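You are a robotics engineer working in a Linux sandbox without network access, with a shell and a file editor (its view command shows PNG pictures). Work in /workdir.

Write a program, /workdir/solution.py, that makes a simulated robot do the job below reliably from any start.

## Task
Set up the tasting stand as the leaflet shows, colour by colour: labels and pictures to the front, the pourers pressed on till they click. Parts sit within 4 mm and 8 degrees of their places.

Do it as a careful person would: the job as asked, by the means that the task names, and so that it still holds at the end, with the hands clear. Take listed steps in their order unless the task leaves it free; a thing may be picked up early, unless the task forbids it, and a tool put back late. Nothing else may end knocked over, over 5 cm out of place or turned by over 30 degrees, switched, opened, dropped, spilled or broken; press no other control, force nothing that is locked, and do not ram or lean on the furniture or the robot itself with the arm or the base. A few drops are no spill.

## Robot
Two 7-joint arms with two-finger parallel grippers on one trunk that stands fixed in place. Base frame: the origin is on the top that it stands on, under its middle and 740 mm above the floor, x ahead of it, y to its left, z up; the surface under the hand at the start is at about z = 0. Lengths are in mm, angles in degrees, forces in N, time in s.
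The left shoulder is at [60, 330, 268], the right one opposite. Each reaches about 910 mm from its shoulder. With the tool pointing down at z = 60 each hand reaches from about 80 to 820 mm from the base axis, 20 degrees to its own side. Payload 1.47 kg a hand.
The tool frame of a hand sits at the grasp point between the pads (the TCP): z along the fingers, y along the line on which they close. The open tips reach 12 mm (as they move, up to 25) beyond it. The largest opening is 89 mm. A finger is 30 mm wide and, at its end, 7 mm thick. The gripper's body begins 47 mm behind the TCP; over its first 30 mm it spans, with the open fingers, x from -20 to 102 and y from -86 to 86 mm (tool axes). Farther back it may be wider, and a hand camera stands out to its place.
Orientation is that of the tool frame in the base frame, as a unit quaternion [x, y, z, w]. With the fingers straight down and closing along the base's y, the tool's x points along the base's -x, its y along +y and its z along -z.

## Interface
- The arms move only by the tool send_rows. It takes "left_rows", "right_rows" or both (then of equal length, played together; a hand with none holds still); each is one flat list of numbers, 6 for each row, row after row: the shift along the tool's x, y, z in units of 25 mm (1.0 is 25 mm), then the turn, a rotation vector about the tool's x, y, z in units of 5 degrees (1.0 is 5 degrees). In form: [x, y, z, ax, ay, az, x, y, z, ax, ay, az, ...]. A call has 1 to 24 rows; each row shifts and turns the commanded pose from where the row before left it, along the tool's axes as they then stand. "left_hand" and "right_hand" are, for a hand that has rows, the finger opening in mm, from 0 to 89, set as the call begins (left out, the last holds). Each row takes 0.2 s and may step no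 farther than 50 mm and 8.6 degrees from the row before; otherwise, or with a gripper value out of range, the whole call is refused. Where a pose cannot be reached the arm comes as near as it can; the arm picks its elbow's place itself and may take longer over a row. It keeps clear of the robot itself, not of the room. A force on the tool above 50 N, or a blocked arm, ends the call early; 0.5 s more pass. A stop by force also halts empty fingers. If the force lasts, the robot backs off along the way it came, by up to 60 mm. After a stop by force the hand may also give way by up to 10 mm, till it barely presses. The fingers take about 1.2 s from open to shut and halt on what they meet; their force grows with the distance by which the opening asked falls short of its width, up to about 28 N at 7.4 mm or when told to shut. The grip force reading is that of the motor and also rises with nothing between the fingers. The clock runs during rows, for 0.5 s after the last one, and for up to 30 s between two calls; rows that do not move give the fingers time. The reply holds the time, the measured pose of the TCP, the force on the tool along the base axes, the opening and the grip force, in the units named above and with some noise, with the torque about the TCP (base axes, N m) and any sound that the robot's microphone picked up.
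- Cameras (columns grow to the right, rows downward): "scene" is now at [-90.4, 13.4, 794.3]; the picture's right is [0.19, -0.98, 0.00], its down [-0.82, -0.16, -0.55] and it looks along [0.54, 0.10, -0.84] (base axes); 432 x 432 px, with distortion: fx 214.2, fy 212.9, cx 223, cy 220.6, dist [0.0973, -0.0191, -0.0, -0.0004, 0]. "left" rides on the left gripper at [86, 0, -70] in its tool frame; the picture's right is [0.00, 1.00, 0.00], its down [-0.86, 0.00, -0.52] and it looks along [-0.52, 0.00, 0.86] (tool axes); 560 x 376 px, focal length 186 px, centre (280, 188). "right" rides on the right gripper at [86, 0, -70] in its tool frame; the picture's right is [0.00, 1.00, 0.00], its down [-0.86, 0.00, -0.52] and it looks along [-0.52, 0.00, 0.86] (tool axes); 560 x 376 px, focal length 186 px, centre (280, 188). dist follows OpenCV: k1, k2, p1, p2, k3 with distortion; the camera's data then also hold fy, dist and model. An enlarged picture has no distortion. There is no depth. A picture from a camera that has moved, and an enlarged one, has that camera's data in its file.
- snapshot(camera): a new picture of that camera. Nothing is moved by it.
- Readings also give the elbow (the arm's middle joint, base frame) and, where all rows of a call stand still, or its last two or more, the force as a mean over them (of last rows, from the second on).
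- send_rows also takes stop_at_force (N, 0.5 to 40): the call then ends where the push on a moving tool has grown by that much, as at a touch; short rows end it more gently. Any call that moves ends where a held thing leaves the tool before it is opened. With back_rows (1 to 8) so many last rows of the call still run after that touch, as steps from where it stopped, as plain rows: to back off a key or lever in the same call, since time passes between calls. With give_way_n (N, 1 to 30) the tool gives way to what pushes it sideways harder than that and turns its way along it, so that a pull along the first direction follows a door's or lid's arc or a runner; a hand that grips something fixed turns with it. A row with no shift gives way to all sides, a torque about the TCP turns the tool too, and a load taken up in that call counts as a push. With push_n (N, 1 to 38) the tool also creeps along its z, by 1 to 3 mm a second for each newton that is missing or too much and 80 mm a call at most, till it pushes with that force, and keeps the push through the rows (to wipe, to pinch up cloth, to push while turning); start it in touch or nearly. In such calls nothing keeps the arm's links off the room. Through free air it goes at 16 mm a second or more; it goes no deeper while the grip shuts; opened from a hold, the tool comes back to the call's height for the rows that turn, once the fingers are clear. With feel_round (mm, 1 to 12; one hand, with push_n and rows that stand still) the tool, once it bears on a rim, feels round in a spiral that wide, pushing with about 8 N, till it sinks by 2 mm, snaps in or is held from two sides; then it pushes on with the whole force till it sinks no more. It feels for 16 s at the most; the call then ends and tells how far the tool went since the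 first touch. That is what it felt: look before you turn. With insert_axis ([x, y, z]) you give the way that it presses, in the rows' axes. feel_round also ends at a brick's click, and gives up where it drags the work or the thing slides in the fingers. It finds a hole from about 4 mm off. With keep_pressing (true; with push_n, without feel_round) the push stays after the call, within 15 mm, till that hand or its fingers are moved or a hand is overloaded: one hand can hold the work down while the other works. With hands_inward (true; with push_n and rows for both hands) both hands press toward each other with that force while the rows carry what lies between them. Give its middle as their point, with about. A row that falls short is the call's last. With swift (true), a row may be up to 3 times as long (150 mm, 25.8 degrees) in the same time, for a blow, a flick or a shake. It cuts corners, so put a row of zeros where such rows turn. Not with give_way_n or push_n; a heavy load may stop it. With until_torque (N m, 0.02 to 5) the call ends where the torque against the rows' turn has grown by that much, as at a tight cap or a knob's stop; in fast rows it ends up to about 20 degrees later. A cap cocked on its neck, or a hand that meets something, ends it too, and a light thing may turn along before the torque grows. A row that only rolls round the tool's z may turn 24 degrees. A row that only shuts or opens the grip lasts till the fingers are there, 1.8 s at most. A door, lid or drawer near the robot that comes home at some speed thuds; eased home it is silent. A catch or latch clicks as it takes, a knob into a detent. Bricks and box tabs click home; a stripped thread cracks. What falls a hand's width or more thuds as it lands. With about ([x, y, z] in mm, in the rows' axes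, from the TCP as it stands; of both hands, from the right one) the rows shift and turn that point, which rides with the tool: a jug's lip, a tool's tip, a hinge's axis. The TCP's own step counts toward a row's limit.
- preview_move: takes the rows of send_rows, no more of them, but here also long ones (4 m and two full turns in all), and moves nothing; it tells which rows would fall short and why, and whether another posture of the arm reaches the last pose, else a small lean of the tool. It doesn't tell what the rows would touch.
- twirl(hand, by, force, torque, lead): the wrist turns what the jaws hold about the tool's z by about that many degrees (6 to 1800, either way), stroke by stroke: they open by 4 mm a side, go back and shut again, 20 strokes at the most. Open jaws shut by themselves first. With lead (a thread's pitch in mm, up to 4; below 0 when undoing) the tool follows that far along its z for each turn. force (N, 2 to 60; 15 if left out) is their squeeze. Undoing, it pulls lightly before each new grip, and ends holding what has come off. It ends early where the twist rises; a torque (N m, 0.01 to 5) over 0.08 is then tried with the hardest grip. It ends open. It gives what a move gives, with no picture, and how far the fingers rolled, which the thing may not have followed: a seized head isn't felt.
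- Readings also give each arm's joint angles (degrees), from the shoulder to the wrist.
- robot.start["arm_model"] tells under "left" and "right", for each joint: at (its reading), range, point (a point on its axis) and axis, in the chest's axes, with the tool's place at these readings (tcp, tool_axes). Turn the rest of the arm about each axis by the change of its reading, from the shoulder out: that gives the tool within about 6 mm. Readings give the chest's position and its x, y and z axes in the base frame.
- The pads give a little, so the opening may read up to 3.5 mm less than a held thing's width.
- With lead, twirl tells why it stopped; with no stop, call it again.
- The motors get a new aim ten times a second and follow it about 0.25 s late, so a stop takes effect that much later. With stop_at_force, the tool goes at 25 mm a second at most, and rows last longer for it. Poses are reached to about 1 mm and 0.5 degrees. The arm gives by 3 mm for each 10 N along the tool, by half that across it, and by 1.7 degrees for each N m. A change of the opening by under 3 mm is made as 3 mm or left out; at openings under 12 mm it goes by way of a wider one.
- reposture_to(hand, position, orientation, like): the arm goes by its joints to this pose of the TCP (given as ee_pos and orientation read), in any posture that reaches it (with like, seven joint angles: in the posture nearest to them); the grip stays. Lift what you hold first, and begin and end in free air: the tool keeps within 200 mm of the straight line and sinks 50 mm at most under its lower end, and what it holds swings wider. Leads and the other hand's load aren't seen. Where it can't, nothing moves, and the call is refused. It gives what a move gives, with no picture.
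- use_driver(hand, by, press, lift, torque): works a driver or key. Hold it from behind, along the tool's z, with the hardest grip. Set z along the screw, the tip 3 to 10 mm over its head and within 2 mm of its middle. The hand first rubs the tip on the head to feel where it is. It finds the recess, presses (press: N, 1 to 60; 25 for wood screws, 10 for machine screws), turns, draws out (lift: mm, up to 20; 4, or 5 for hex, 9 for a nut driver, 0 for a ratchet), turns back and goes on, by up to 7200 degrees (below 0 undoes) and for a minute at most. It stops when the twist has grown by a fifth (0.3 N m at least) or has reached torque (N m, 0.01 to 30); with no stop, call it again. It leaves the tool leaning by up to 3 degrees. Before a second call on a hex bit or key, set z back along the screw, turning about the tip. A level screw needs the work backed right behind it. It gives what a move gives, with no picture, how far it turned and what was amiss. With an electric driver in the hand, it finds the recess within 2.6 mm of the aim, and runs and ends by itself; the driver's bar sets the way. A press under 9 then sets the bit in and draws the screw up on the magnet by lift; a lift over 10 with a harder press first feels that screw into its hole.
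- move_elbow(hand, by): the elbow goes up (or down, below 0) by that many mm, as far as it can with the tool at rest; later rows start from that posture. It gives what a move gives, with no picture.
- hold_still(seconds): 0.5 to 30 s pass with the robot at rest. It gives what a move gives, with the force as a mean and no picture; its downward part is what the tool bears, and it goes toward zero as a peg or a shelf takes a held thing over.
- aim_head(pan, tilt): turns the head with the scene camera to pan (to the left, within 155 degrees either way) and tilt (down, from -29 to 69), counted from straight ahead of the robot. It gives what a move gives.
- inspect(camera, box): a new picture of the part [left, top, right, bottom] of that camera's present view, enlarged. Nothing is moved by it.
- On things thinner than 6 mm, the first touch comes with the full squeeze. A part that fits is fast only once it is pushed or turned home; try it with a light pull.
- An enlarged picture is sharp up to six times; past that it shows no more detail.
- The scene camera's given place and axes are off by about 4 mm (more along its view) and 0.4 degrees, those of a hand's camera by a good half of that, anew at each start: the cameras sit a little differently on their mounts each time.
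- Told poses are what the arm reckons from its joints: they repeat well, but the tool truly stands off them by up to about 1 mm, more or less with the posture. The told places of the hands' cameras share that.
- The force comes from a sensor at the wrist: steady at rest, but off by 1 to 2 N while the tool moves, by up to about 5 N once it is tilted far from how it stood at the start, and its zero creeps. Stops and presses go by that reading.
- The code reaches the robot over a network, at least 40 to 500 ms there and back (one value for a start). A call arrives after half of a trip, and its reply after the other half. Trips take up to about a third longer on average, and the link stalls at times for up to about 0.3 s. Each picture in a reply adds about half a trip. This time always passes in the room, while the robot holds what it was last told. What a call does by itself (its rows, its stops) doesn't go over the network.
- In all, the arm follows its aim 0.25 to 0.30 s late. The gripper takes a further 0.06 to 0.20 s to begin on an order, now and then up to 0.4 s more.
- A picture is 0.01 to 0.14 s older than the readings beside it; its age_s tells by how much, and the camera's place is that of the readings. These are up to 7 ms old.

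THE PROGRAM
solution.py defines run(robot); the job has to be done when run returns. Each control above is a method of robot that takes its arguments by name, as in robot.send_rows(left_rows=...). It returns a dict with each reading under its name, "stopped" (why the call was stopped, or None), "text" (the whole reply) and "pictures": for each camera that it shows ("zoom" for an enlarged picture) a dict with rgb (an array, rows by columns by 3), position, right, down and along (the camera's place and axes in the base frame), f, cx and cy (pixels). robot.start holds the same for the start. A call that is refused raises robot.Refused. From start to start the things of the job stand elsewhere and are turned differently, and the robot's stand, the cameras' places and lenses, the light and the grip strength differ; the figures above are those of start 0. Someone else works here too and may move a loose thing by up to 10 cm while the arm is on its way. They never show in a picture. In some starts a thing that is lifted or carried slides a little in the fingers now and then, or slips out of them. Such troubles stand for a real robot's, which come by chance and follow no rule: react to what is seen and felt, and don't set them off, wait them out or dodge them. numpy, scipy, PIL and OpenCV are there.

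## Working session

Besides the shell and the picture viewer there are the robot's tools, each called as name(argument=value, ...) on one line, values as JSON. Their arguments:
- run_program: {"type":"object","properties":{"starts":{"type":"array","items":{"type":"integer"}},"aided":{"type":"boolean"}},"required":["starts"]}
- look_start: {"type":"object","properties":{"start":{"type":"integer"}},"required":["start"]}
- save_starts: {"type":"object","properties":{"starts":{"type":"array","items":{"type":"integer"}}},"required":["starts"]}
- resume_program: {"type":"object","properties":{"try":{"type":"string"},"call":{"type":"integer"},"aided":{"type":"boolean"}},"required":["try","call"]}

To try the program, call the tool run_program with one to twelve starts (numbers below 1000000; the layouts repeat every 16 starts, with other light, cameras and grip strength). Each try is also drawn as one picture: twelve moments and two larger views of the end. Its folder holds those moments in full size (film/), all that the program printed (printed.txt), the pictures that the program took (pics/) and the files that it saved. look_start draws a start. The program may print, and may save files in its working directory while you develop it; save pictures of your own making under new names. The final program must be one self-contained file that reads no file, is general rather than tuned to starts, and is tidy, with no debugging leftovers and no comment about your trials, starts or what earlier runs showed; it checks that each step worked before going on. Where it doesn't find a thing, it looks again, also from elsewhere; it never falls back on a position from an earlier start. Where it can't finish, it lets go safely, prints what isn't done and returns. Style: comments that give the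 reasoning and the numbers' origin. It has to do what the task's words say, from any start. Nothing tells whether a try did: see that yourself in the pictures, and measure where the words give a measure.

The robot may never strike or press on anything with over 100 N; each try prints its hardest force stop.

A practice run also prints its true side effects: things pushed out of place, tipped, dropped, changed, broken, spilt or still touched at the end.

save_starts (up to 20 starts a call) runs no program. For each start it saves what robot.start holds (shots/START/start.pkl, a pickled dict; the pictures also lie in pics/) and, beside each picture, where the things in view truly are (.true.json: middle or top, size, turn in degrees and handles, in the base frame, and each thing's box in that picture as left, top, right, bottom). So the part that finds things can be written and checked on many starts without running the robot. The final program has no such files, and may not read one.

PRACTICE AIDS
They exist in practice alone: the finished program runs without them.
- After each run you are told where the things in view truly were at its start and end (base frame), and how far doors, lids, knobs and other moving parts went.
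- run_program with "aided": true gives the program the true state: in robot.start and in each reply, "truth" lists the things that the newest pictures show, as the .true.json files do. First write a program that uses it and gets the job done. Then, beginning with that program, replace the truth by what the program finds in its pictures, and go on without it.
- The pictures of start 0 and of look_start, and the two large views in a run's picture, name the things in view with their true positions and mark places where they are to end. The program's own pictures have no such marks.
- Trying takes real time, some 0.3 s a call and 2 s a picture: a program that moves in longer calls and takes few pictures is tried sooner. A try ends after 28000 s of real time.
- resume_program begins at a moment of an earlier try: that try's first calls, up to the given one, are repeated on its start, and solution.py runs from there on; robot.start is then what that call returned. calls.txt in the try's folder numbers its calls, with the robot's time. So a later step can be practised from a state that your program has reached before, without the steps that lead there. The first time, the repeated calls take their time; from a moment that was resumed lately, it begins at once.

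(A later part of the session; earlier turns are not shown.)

View /workdir/v/a.png

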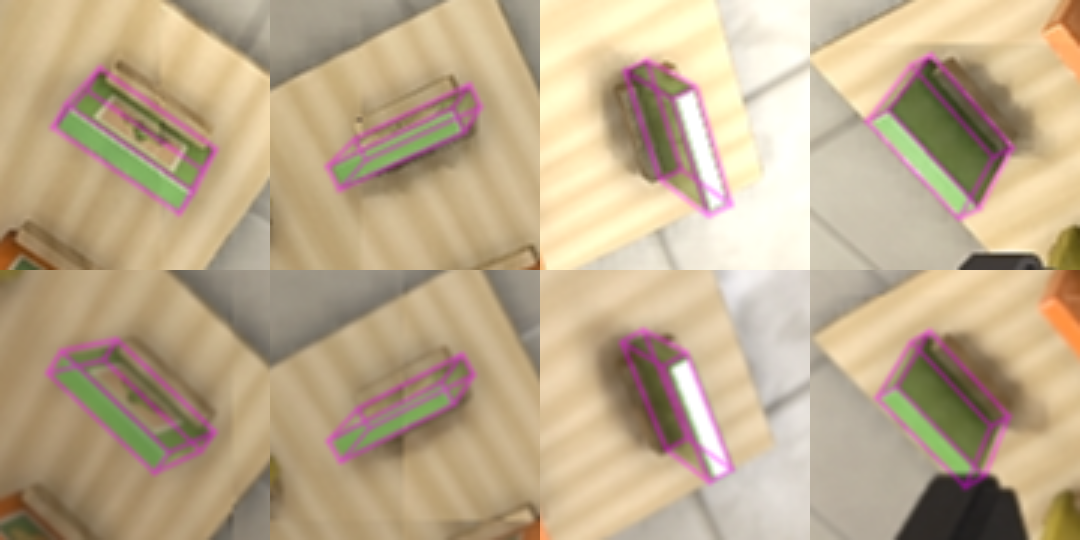

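```bash
cd /workdir && ls && wc -l src/* && git status --short | head && cat b.sh mk.sh ed.py && cat src/a_base.py src/b_arm.py
```

```text
b.sh
cal.pkl
dev0.py
dev1.py
dv.py
e1.py
e2.py
e3.py
e4.py
ed.py
fe.py
fit_bottle.pkl
fit_cup.pkl
fit_pourer.pkl
fit_tile.pkl
kin.py
lg.py
lib0.py
log.txt
mk.sh
mont.py
ov.py
pics
pl.sh
rs.py
runs
shots
solution.py
src
start0
sv.py
t.py
t1.py
t2.py
t3.py
t4.py
t5.py
t6.py
t7.py
t8.py
t_mod.py
tab.py
util.py
v
views
   135 src/a_base.py
   331 src/b_arm.py
   412 src/c_view.py
   274 src/d_world.py
   304 src/e_find.py
   185 src/f_plan.py
    97 src/g_body.py
   221 src/h_look.py
   236 src/i_hand.py
   143 src/j_job.py
  2338 total
#!/bin/bash
cd /workdir; cat src/[a-z]_*.py > t_mod.py
#!/bin/bash
cat "$@" > solution.py

def sub(f,a,b):
    f='src/'+f+'.py' if '.' not in f else f
    s=open(f).read(); assert s.count(a)==1,(f,a,s.count(a)); open(f,'w').write(s.replace(a,b))
def between(f,a,b,new):
    """replace from the start of a up to (not including) b; b=None: to the end"""
    f='src/'+f+'.py' if '.' not in f else f
    s=open(f).read(); assert s.count(a)==1,(f,a,s.count(a)); i=s.index(a); j=len(s) if b is None else s.index(b,i+1)
    open(f,'w').write(s[:i]+new+s[j:])
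"""Sets up the tasting stand as the leaflet shows: bottles, pourers, cups, tiles.

The hand cameras find the room, the stand and the parts. Each part is then taken from
above, set into its seat by feel and looked at again; one that lies is stood up on a
bare spot first. All moves are planned clear of what was seen.

Lengths are in mm, angles in degrees and forces in N. A pose is a 4 x 4 matrix in the
robot's base frame, and most helpers take whole stacks of poses.
"""
import contextlib
import functools
import itertools
import re
from collections import namedtuple

import cv2
import numpy as np
from scipy.ndimage import gaussian_filter1d
from scipy.optimize import linear_sum_assignment
from scipy.sparse.csgraph import dijkstra
from scipy.spatial.transform import Rotation

RANDOM = np.random.default_rng(0)


class Setback(Exception):
    """A step did not work out; the caller looks again and tries anew."""


class NoWay(Setback):
    """A move could not be planned, so it was not begun."""


# ----------------------------------------------------------------------------- geometry

def shift(x=0.0, y=0.0, z=0.0):
    x, y, z = np.broadcast_arrays(x, y, z)
    pose = np.zeros(x.shape + (4, 4)) + np.eye(4)
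    pose[..., 0, 3], pose[..., 1, 3], pose[..., 2, 3] = x, y, z
    return pose


def spin(axis, degrees):
    i, j = {"x": (1, 2), "y": (2, 0), "z": (0, 1)}[axis]
    angle = np.radians(degrees)
    pose = np.zeros(np.shape(angle) + (4, 4)) + np.eye(4)
    pose[..., i, i] = pose[..., j, j] = np.cos(angle)
    pose[..., j, i] = np.sin(angle)
    pose[..., i, j] = -pose[..., j, i]
    return pose


def twist(change):
    """The pose made by a shift (first three numbers) and a rotation vector (last three)."""
    change = np.asarray(change, float)
    pose = shift(*change[..., :3].T)
    pose[..., :3, :3] = Rotation.from_rotvec(change[..., 3:], degrees=True).as_matrix()
    return pose


def untwist(pose):
    return np.r_[pose[:3, 3], Rotation.from_matrix(pose[:3, :3]).as_rotvec(degrees=True)]


def inverse(pose):
    return np.linalg.inv(pose)


def carry(pose, points):
    """Points (n x 3) given in a pose's own axes, in the axes that the pose is given in."""
    return np.asarray(points) @ np.swapaxes(pose[..., :3, :3], -1, -2) + pose[..., None, :3, 3]


def length(vectors):
    return np.linalg.norm(vectors, axis=-1)


def unit(vectors):
    return vectors / np.maximum(length(vectors), 1e-9)[..., None]


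def wrap(degrees):
    return (degrees + 180) % 360 - 180


def bearing(y, x):
    return np.degrees(np.arctan2(y, x))


def lean(pose):
    """How far a pose's z is from straight up."""
    return np.degrees(np.arccos(np.clip(pose[..., 2, 2], -1, 1)))


def heading(vector):
    return bearing(vector[..., 1], vector[..., 0])


def grid(*axes):
    return np.array(list(itertools.product(*axes)), float)


def block(pose, low, high, rounding=0.0):
    """A solid box, as (middle, half size, radius of its four upright edges)."""
    low, high = np.array(low, float), np.array(high, float)
    return pose @ shift(*(low + high) / 2), (high - low) / 2, rounding


def drum(pose, radius, bottom, top):
    return block(pose, (-radius, -radius, bottom), (radius, radius, top), radius)


def corners(solid):
    return carry(solid[0], grid((-1, 1), (-1, 1), (-1, 1)) * solid[1])


def distance(solids, points):
    """From each point (... x 3) to the nearest solid; below zero inside one."""
    into = inverse(np.array([s[0] for s in solids])).astype(np.float32)
    half = np.array([s[1] for s in solids], np.float32)[:, :, None]
    rounding = np.array([s[2] for s in solids], np.float32)[:, None]

    def join(a, b):
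        return (np.sqrt(np.maximum(a, 0) ** 2 + np.maximum(b, 0) ** 2)
                + np.minimum(np.maximum(a, b), 0))

    flat = points.reshape(-1, 3).astype(np.float32)
    nearest = []
    for first in range(0, len(flat), 1000):     # in pieces that stay in the processor's cache
        out = np.abs(into[:, :3, :3] @ flat[first:first + 1000].T + into[:, :3, 3:]) - half
        across = join(out[:, 0] + rounding, out[:, 1] + rounding) - rounding
        nearest.append(join(across, out[:, 2]).min(0))
    return np.concatenate(nearest).reshape(points.shape[:-1])


# --------------------------------------------------------------------------------- arms

# The right arm as robot.start["arm_model"] gives it, with all joints turned back to zero:
# for each joint its offset from the one before and its axis. The left is its mirror image.
SHOULDER = np.array([60.0, -330.0, 268.0])
UPPER_ARM = np.array([52.5, 0.0, 293.0])
FOREARM = np.array([-77.5, 0.0, 342.5])
WRIST_TO_TCP = np.array([-76.0, 0.0, 246.8])
JOINTS = (((0, 0, 0), "z"), ((0, 0, 0), "y"), ((0, 0, 0), "z"), (UPPER_ARM, "y"),
          (FOREARM, "z"), ((0, 0, 0), "y"), (WRIST_TO_TCP, "z"))
# The ranges, less what rows need to work in. The elbow is stretched at 23 degrees.
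JOINT_LOW = np.array([-160, -105, -160, 36, -160, -86, -163])
JOINT_HIGH = np.array([160, 108, 160, 172, 160, 145, 163])
JOINT_SWEEP = np.array([10, 10, 7, 8, 4, 5, 2])     # about the mm that a degree moves the hand
FULL_OPEN = 89

# Balls that cover the links, measured in pictures of the arm: link, x, y, z, radius.
LINK_BALLS = np.array([
    (0, 0, 0, -268, 60), (0, 0, 0, -225, 52), (0, 0, 0, -180, 52), (0, 0, 0, -130, 54),
    (0, 0, 0, -70, 56), (1, 0, 0, 0, 58), (1, 0, 66, 0, 52), (2, 0, 75, 60, 42),
    (2, 0, 70, 117, 47), (2, 0, 0, 117, 50), (2, 0, 0, 180, 46), (3, 0, 0, 230, 47),
    (3, 40, 15, 285, 52), (4, 0, 0, 0, 48), (4, 0, -68, 0, 44), (4, -40, -70, 50, 42),
    (4, -77, -66, 100, 44), (4, -77, 0, 100, 46), (4, -77, 0, 160, 45), (4, -77, 0, 210, 45),
    (5, 0, -35, -105, 42), (5, 0, -55, -55, 38), (5, 0, -52, 0, 42), (5, 0, 0, 0, 44),
    (6, -38, 0, -20, 44), (6, -76, 0, -20, 44), (6, -76, 0, 20, 44), (6, -76, 0, 70, 44)], float)
LINK_OF_BALL = LINK_BALLS[:, 0].astype(int)
LINK_SLACK = 8      # the links' shapes are known less well than the hand's
FOOT_SLACK = 9      # the robot keeps this much farther from its arms' feet than from other links
TRAVEL_GAP = 16     # kept from everything on the way from one place to another
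LINK_RADII = LINK_BALLS[:, 4] + FOOT_SLACK * (LINK_OF_BALL == 0)
Obstacles = namedtuple("Obstacles", "things other_arm")     # two lists of solids


def fingertip(opening):
    """How far the tips reach beyond the TCP: the fingers swing on links 55 mm long."""
    return np.sqrt(55 ** 2 - (opening / 2 - 9) ** 2) - 30


def knuckles(opening):
    """The bends (x, y, z) of one finger's linkage, from the pad back to the body."""
    return np.array([(0, opening / 2 + 11, fingertip(opening) - 45),
                     (0, 46 + opening / 3, -34 - 0.38 * opening), (0, 45, -95)])


def hand_balls(opening):
    """Balls (x, y, z, radius) that cover the gripper and its camera, in the tool's axes."""
    tip, inner = fingertip(opening), opening / 2
    near, bend, root = knuckles(opening)
    linkage = np.r_[np.linspace(near, bend, 4), np.linspace(bend, root, 4)[1:3]]
    finger = np.r_[grid((-11.5, -4, 4, 11.5), [inner + 3.5], (tip - 3.5, tip - 9), [4.2]),
                   grid((-8.5, 0, 8.5), [inner + 6.5], (tip - 17, tip - 26, tip - 34), [7]),
                   np.c_[linkage, np.full(6, 10)]]
    return np.r_[finger, finger * (1, -1, 1, 1),
                 grid((-8, 14), (-38, -19, 0, 19, 38), [-60], [13]),
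                 grid([0], (-22, 22), [-90], [32]), grid([0], (-14, 14), [-125], [40]),
                 grid([-42], [0], (-90, -106), [19]),
                 [(90, 0, -81, 22), (72, 0, -95, 16), (55, 0, -108, 16)]]


def gap_of_balls(solids, poses, balls):
    return (distance(solids, carry(poses, balls[:, :3])) - balls[:, 3]).min(-1)


def sweep(change):
    return length(change * JOINT_SWEEP)


class Router:
    """Finds postures from a start to a goal that clear straight lines in joint space join."""

    def __init__(self, start, goal, gap, least_gap):
        self.ends, self.gap, self.least_gap = np.array([start, goal]), gap, least_gap
        self.end_gaps = gap(self.ends)

    def clear_part(self, a, b):
        """The postures along a line as far as it is clear, and whether that is all of it."""
        line = np.linspace(a, b, int(sweep(b - a) / 16) + 3)
        for first in range(0, len(line), 20):
            piece = line[first:first + 20]
            # An end may lie close to something, so the gap asked for grows with the way from it.
            asked = (self.end_gaps - 2 + 0.08 * sweep(piece[:, None] - self.ends)).min(1)
            blocked = self.gap(piece) < np.minimum(asked, self.least_gap)
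            if blocked.any():
                return line[:first + blocked.argmax()], False
        return line, True

    def through(self, stops):
        """The shortest clear route by way of some of these stops, or None."""
        nodes = np.array([*self.ends, *stops])
        costs = sweep(nodes[:, None] - nodes) + 250     # a halt takes as long as 250 mm of way
        is_clear = functools.cache(lambda a, b: self.clear_part(nodes[a], nodes[b])[1])
        while (onward := dijkstra(costs, indices=1, return_predecessors=True)[1])[0] >= 0:
            way = [0]
            while way[-1] != 1 and is_clear(*sorted((way[-1], onward[way[-1]]))):
                way.append(onward[way[-1]])
            if way[-1] == 1:
                return list(nodes[way[1:]])
            costs[way[-1], onward[way[-1]]] = costs[onward[way[-1]], way[-1]] = 0  # struck out
        return None

    def explore(self):
        """Stops that join the ends, found by growing a tree of clear lines from each."""
        def grow(tree, toward):
            branch = min(tree, key=lambda branch: sweep(branch[-1] - toward))
            line, whole = self.clear_part(branch[-1], toward)
            if whole or len(line) > 4:
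                tree.append(branch + [toward if whole else line[len(line) * 2 // 3]])
            return whole

        trees = [[[end]] for end in self.ends]
        for number in range(600):
            one, other = trees[::1 if number % 2 else -1]
            around = one[RANDOM.integers(len(one))][-1]
            grow(one, (around + RANDOM.normal(size=7) * 30).clip(JOINT_LOW, JOINT_HIGH))
            if grow(other, one[-1][-1]):
                return one[-1][1:] + other[-1][1:-1]
        return []


class Link:
    """The robot's controls, with the newest readings kept."""

    def __init__(self, robot):
        self.robot = robot
        self.readings = dict(robot.start)
        self.clicks = 0     # how many have been heard

    def call(self, control, **arguments):
        try:
            reply = getattr(self.robot, control)(**arguments)
        except self.robot.Refused as refusal:
            raise NoWay(f"{control} was refused: {refusal}") from None
        self.readings.update(reply)
        self.clicks += bool(re.search(r"heard:.*(snap|click)", reply["text"]))
        return reply


class Arm:
    """One arm: its kinematics, its clearance from things, and its moves."""

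    def __init__(self, link, side):
        self.link, self.side = link, side
        self.mirror = np.diag([1.0, -1.0 if side == "left" else 1.0, 1.0, 1.0])
        self.shoulder = self.mirror[:3, :3] @ SHOULDER
        self.load = None            # the part in the fingers ...
        self.hold = np.eye(4)       # ... and its pose in the tool's axes

    def reading(self, name):
        return np.array(self.link.readings[f"{self.side}_{name}"], float)

    @property
    def joints(self):
        return self.reading("joint angles")

    @property
    def opening(self):
        return float(self.reading("grip_width").clip(0, FULL_OPEN))

    @property
    def tool(self):
        pose = shift(*self.reading("ee_pos"))
        pose[:3, :3] = Rotation.from_quat(self.reading("orientation")).as_matrix()
        return pose

    def frames(self, postures):
        """The poses of the foot, the six links and the tool (n x 8 x 4 x 4)."""
        frames = [np.broadcast_to(self.mirror @ shift(*SHOULDER), (len(postures), 4, 4))]
        for (offset, axis), angles in zip(JOINTS, np.transpose(postures)):
            frames.append(frames[-1] @ shift(*offset) @ spin(axis, angles))
        frames[-1] = frames[-1] @ spin("z", 180) @ self.mirror
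        return np.stack(frames, 1)

    def postures(self, tool):
        """Joint angles that put the tool at a pose; rows of NaN where there are none.

        The last joint is the free choice. It is stepped away from the two values that lay
        the arm in one plane; the distance from shoulder to wrist then fixes the elbow, and
        the rest follows. The same row means the same kind of posture for nearby poses.
        """
        flange = self.mirror @ tool @ self.mirror @ spin("z", 180)
        shoulder = carry(inverse(flange), [SHOULDER])
        swivels = np.array([0, 3, -3, 7, -7, 13, -13, 21, -21, 32, -32, 46, -46, 65, -65])
        swivel, side, wrist_way, shoulder_way = grid(swivels, (0, 180), (1, -1), (1, -1)).T
        q7 = swivel + side - bearing(shoulder[0, 1], shoulder[0, 0])
        reach = -(carry(spin("z", q7), shoulder)[:, 0] + WRIST_TO_TCP)
        upper, fore = length(UPPER_ARM), length(FOREARM)
        stretched = bearing(*UPPER_ARM[::2]) - bearing(*FOREARM[::2])
        with np.errstate(invalid="ignore", divide="ignore"):
            cosine = (length(reach) ** 2 - upper ** 2 - fore ** 2) / (2 * upper * fore)
            q4 = stretched + np.degrees(np.arccos(cosine))
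            bent = carry(spin("y", -q4), [UPPER_ARM])[:, 0] + FOREARM
            sine = -reach[:, 1] / bent[:, 0]
            cosine = wrist_way * np.sqrt(1 - sine ** 2)
            q5 = bearing(sine, cosine)
            q6 = bearing(bent[:, 0] * cosine, bent[:, 2]) - bearing(reach[:, 0], reach[:, 2])
            rest = flange @ spin("z", -q7) @ spin("y", -q6) @ spin("z", -q5) @ spin("y", -q4)
            q1 = bearing(shoulder_way * rest[:, 1, 2], shoulder_way * rest[:, 0, 2])
            q3 = bearing(shoulder_way * rest[:, 2, 1], -shoulder_way * rest[:, 2, 0])
            found = wrap(np.stack([q1, shoulder_way * lean(rest), q3, q4, q5, q6, q7], 1))
        found[~((found > JOINT_LOW) & (found < JOINT_HIGH)).all(1)] = np.nan
        return found

    def hand(self, opening=None):
        """Balls that cover the hand and what it holds."""
        balls = hand_balls(self.opening if opening is None else opening)
        return balls if self.load is None else np.r_[balls, self.load.balls(self.hold)]

    def link_balls(self, frames):
        return carry(frames[:, LINK_OF_BALL], LINK_BALLS[:, None, 1:4])[:, :, 0]

    def solids(self, posture):
        """The arm in a posture, for the other arm to keep clear of."""
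        frames = self.frames([posture])
        links = [drum(shift(*middle), radius, -0.9 * radius, 0.9 * radius)
                 for middle, radius in zip(self.link_balls(frames)[0], LINK_RADII)]
        return links + [block(frames[0, 7], (-55, -88, -160), (112, 88, 25), 50)]

    def gap(self, obstacles, frames, hand):
        """The clearance of the links from the things, and of links and hand from both arms."""
        links, moving = self.link_balls(frames), LINK_OF_BALL >= 2
        outer = (distance(obstacles.things, links[:, moving]) - LINK_RADII[moving]).min(1)
        balls = np.concatenate([links, carry(frames[:, 7], hand[:, :3])], 1)
        radii = np.r_[LINK_RADII, hand[:, 3]]
        other = (distance(obstacles.other_arm, balls) - radii).min(1)
        # Links that are less than three joints apart cannot meet within the joints' ranges.
        a, b = np.nonzero(np.r_[LINK_OF_BALL, [7] * len(hand)] - LINK_OF_BALL[:, None] >= 3)
        squares = (balls ** 2).sum(2)
        apart = squares[:, a] + squares[:, b] - 2 * (links @ balls.swapaxes(1, 2))[:, a, b]
        own = (np.sqrt(apart) - radii[a] - radii[b]).min(1)
        return np.min([outer, other, own], 0) - LINK_SLACK

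    def reach(self, obstacles, tools, hand):
        """The best posture at the first pose that leads on through the others, and its cost.

        The hand isn't checked against the things: that doesn't depend on the posture.
        """
        found = [self.postures(tools[0])]
        if np.isnan(found[0]).all():
            return None, np.inf
        found = np.stack(found + [self.postures(tool) for tool in tools[1:]], 1)
        found = found[(np.abs(found - found[:, :1])[..., 3:] < 65).all((1, 2))]
        # A plain posture is cheap: little twist in the links, and no joint near its stop.
        room = np.minimum(found - JOINT_LOW, JOINT_HIGH - found)
        costs = (((found / (200, 200, 80, np.inf, 110, np.inf, np.inf)) ** 2).sum(2)
                 + ((1 - room / 18).clip(0) ** 2).sum(2)).max(1)
        costs += sweep(found[:, 0] - self.joints) / 2000
        best, order = (None, np.inf), np.argsort(costs)
        for first in range(0, len(order), 10):      # the cheapest first, since gaps take time
            batch = order[first:first + 10]
            if costs[batch[0]] + 0.2 > best[1]:
                break
            gaps = self.gap(obstacles, self.frames(found[batch].reshape(-1, 7)), hand)
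            gaps = gaps.reshape(len(batch), -1).min(1)
            totals = np.where(gaps > 8, costs[batch] + 3 * (1 - gaps / 40).clip(0) ** 2, np.inf)
            if totals.min() < best[1]:
                best = found[batch[totals.argmin()], 0], totals.min()
        return best

    def ways_out(self, posture):
        """The postures nearest to this one that have the tool higher up, or out in the open."""
        tool = self.frames([posture])[0, 7]
        to_open = self.shoulder * (1, 0.6, 1) + (320, 0, 100) - tool[:3, 3]
        choices = [self.postures(shift(*step) @ tool)
                   for step in (*grid([0], [0], (45, 100, 170)), to_open / 2, to_open)]
        return [found[np.nanargmin(sweep(found - posture))]
                for found in choices if not np.isnan(found).all()]

    def travel_gap(self, obstacles, postures):
        """The clearance of the whole arm in each posture, with the hand as it is now."""
        frames, hand = self.frames(postures), self.hand()
        return np.minimum(self.gap(obstacles, frames, hand),
                          gap_of_balls(obstacles.things, frames[:, 7], hand))

    def travel(self, obstacles, posture):
        """Goes to a posture through free air."""
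        gap = functools.partial(self.travel_gap, obstacles)
        stops = self.ways_out(self.joints) + self.ways_out(posture)
        for least_gap, explore in ((TRAVEL_GAP, False), (TRAVEL_GAP, True), (TRAVEL_GAP / 2, True)):
            router = Router(self.joints, posture, gap, least_gap)
            if route := router.through(stops + router.explore() if explore else stops):
                for stop in route:
                    self.swing(self.joints, stop)
                return
        raise NoWay(f"the {self.side} arm has no clear way")

    def swing(self, start, goal):
        """Follows a straight line in joint space, in pieces as flat as reposture_to wants."""
        if sweep(goal - start) < 3:
            return
        tools = self.frames(np.linspace(start, goal, 11))[:, 7]
        places = tools[:, :3, 3]
        bulge = length(places - np.linspace(places[0], places[-1], 11)).max()
        sag = places[[0, -1], 2].min() - places[:, 2].min()
        reply = None
        if bulge < 130 and sag < 30:
            try:
                reply = self.link.call(
                    "reposture_to", hand=self.side, position=places[-1].tolist(),
                    orientation=Rotation.from_matrix(tools[-1, :3, :3]).as_quat().tolist(),
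                    like=goal.tolist())
            except NoWay:
                if sweep(goal - start) < 200:
                    raise
        if reply is None:
            self.swing(start, (start + goal) / 2)
            self.swing((start + goal) / 2, goal)
        elif reply["stopped"]:
            raise Setback(f"the {self.side} arm was stopped: {reply['stopped']}")

    def send(self, rows, opening=None, **options):
        options[f"{self.side}_rows"] = (np.array(rows) / (25, 25, 25, 5, 5, 5)).ravel().tolist()
        if opening is not None:
            options[f"{self.side}_hand"] = float(opening)
        return self.link.call("send_rows", **options)

    def slide(self, goal, step=30, rest=0, **options):
        """Moves the tool straight to a pose by so many mm a row, then rests for some rows."""
        change = untwist(inverse(self.tool) @ goal)
        count = int(np.clip(max(length(change[:3]) / step, length(change[3:]) / 6) + 1, 1, 22))
        rows = [np.r_[change[:3] @ twist(change * i / count)[:3, :3], change[3:]] / count
                for i in range(count)]
        return self.send(rows + [np.zeros(6)] * rest, **options)

    def rise(self):
        """Lifts a hand that may be down among the parts, which stand up to 180 mm high."""
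        self.slide(shift(z=np.clip(230 - self.tool[2, 3], 0, 50)) @ self.tool, step=12, rest=2)

    def set_fingers(self, opening):
        return self.send([np.zeros(6)], opening)

bash: git: command not found
```

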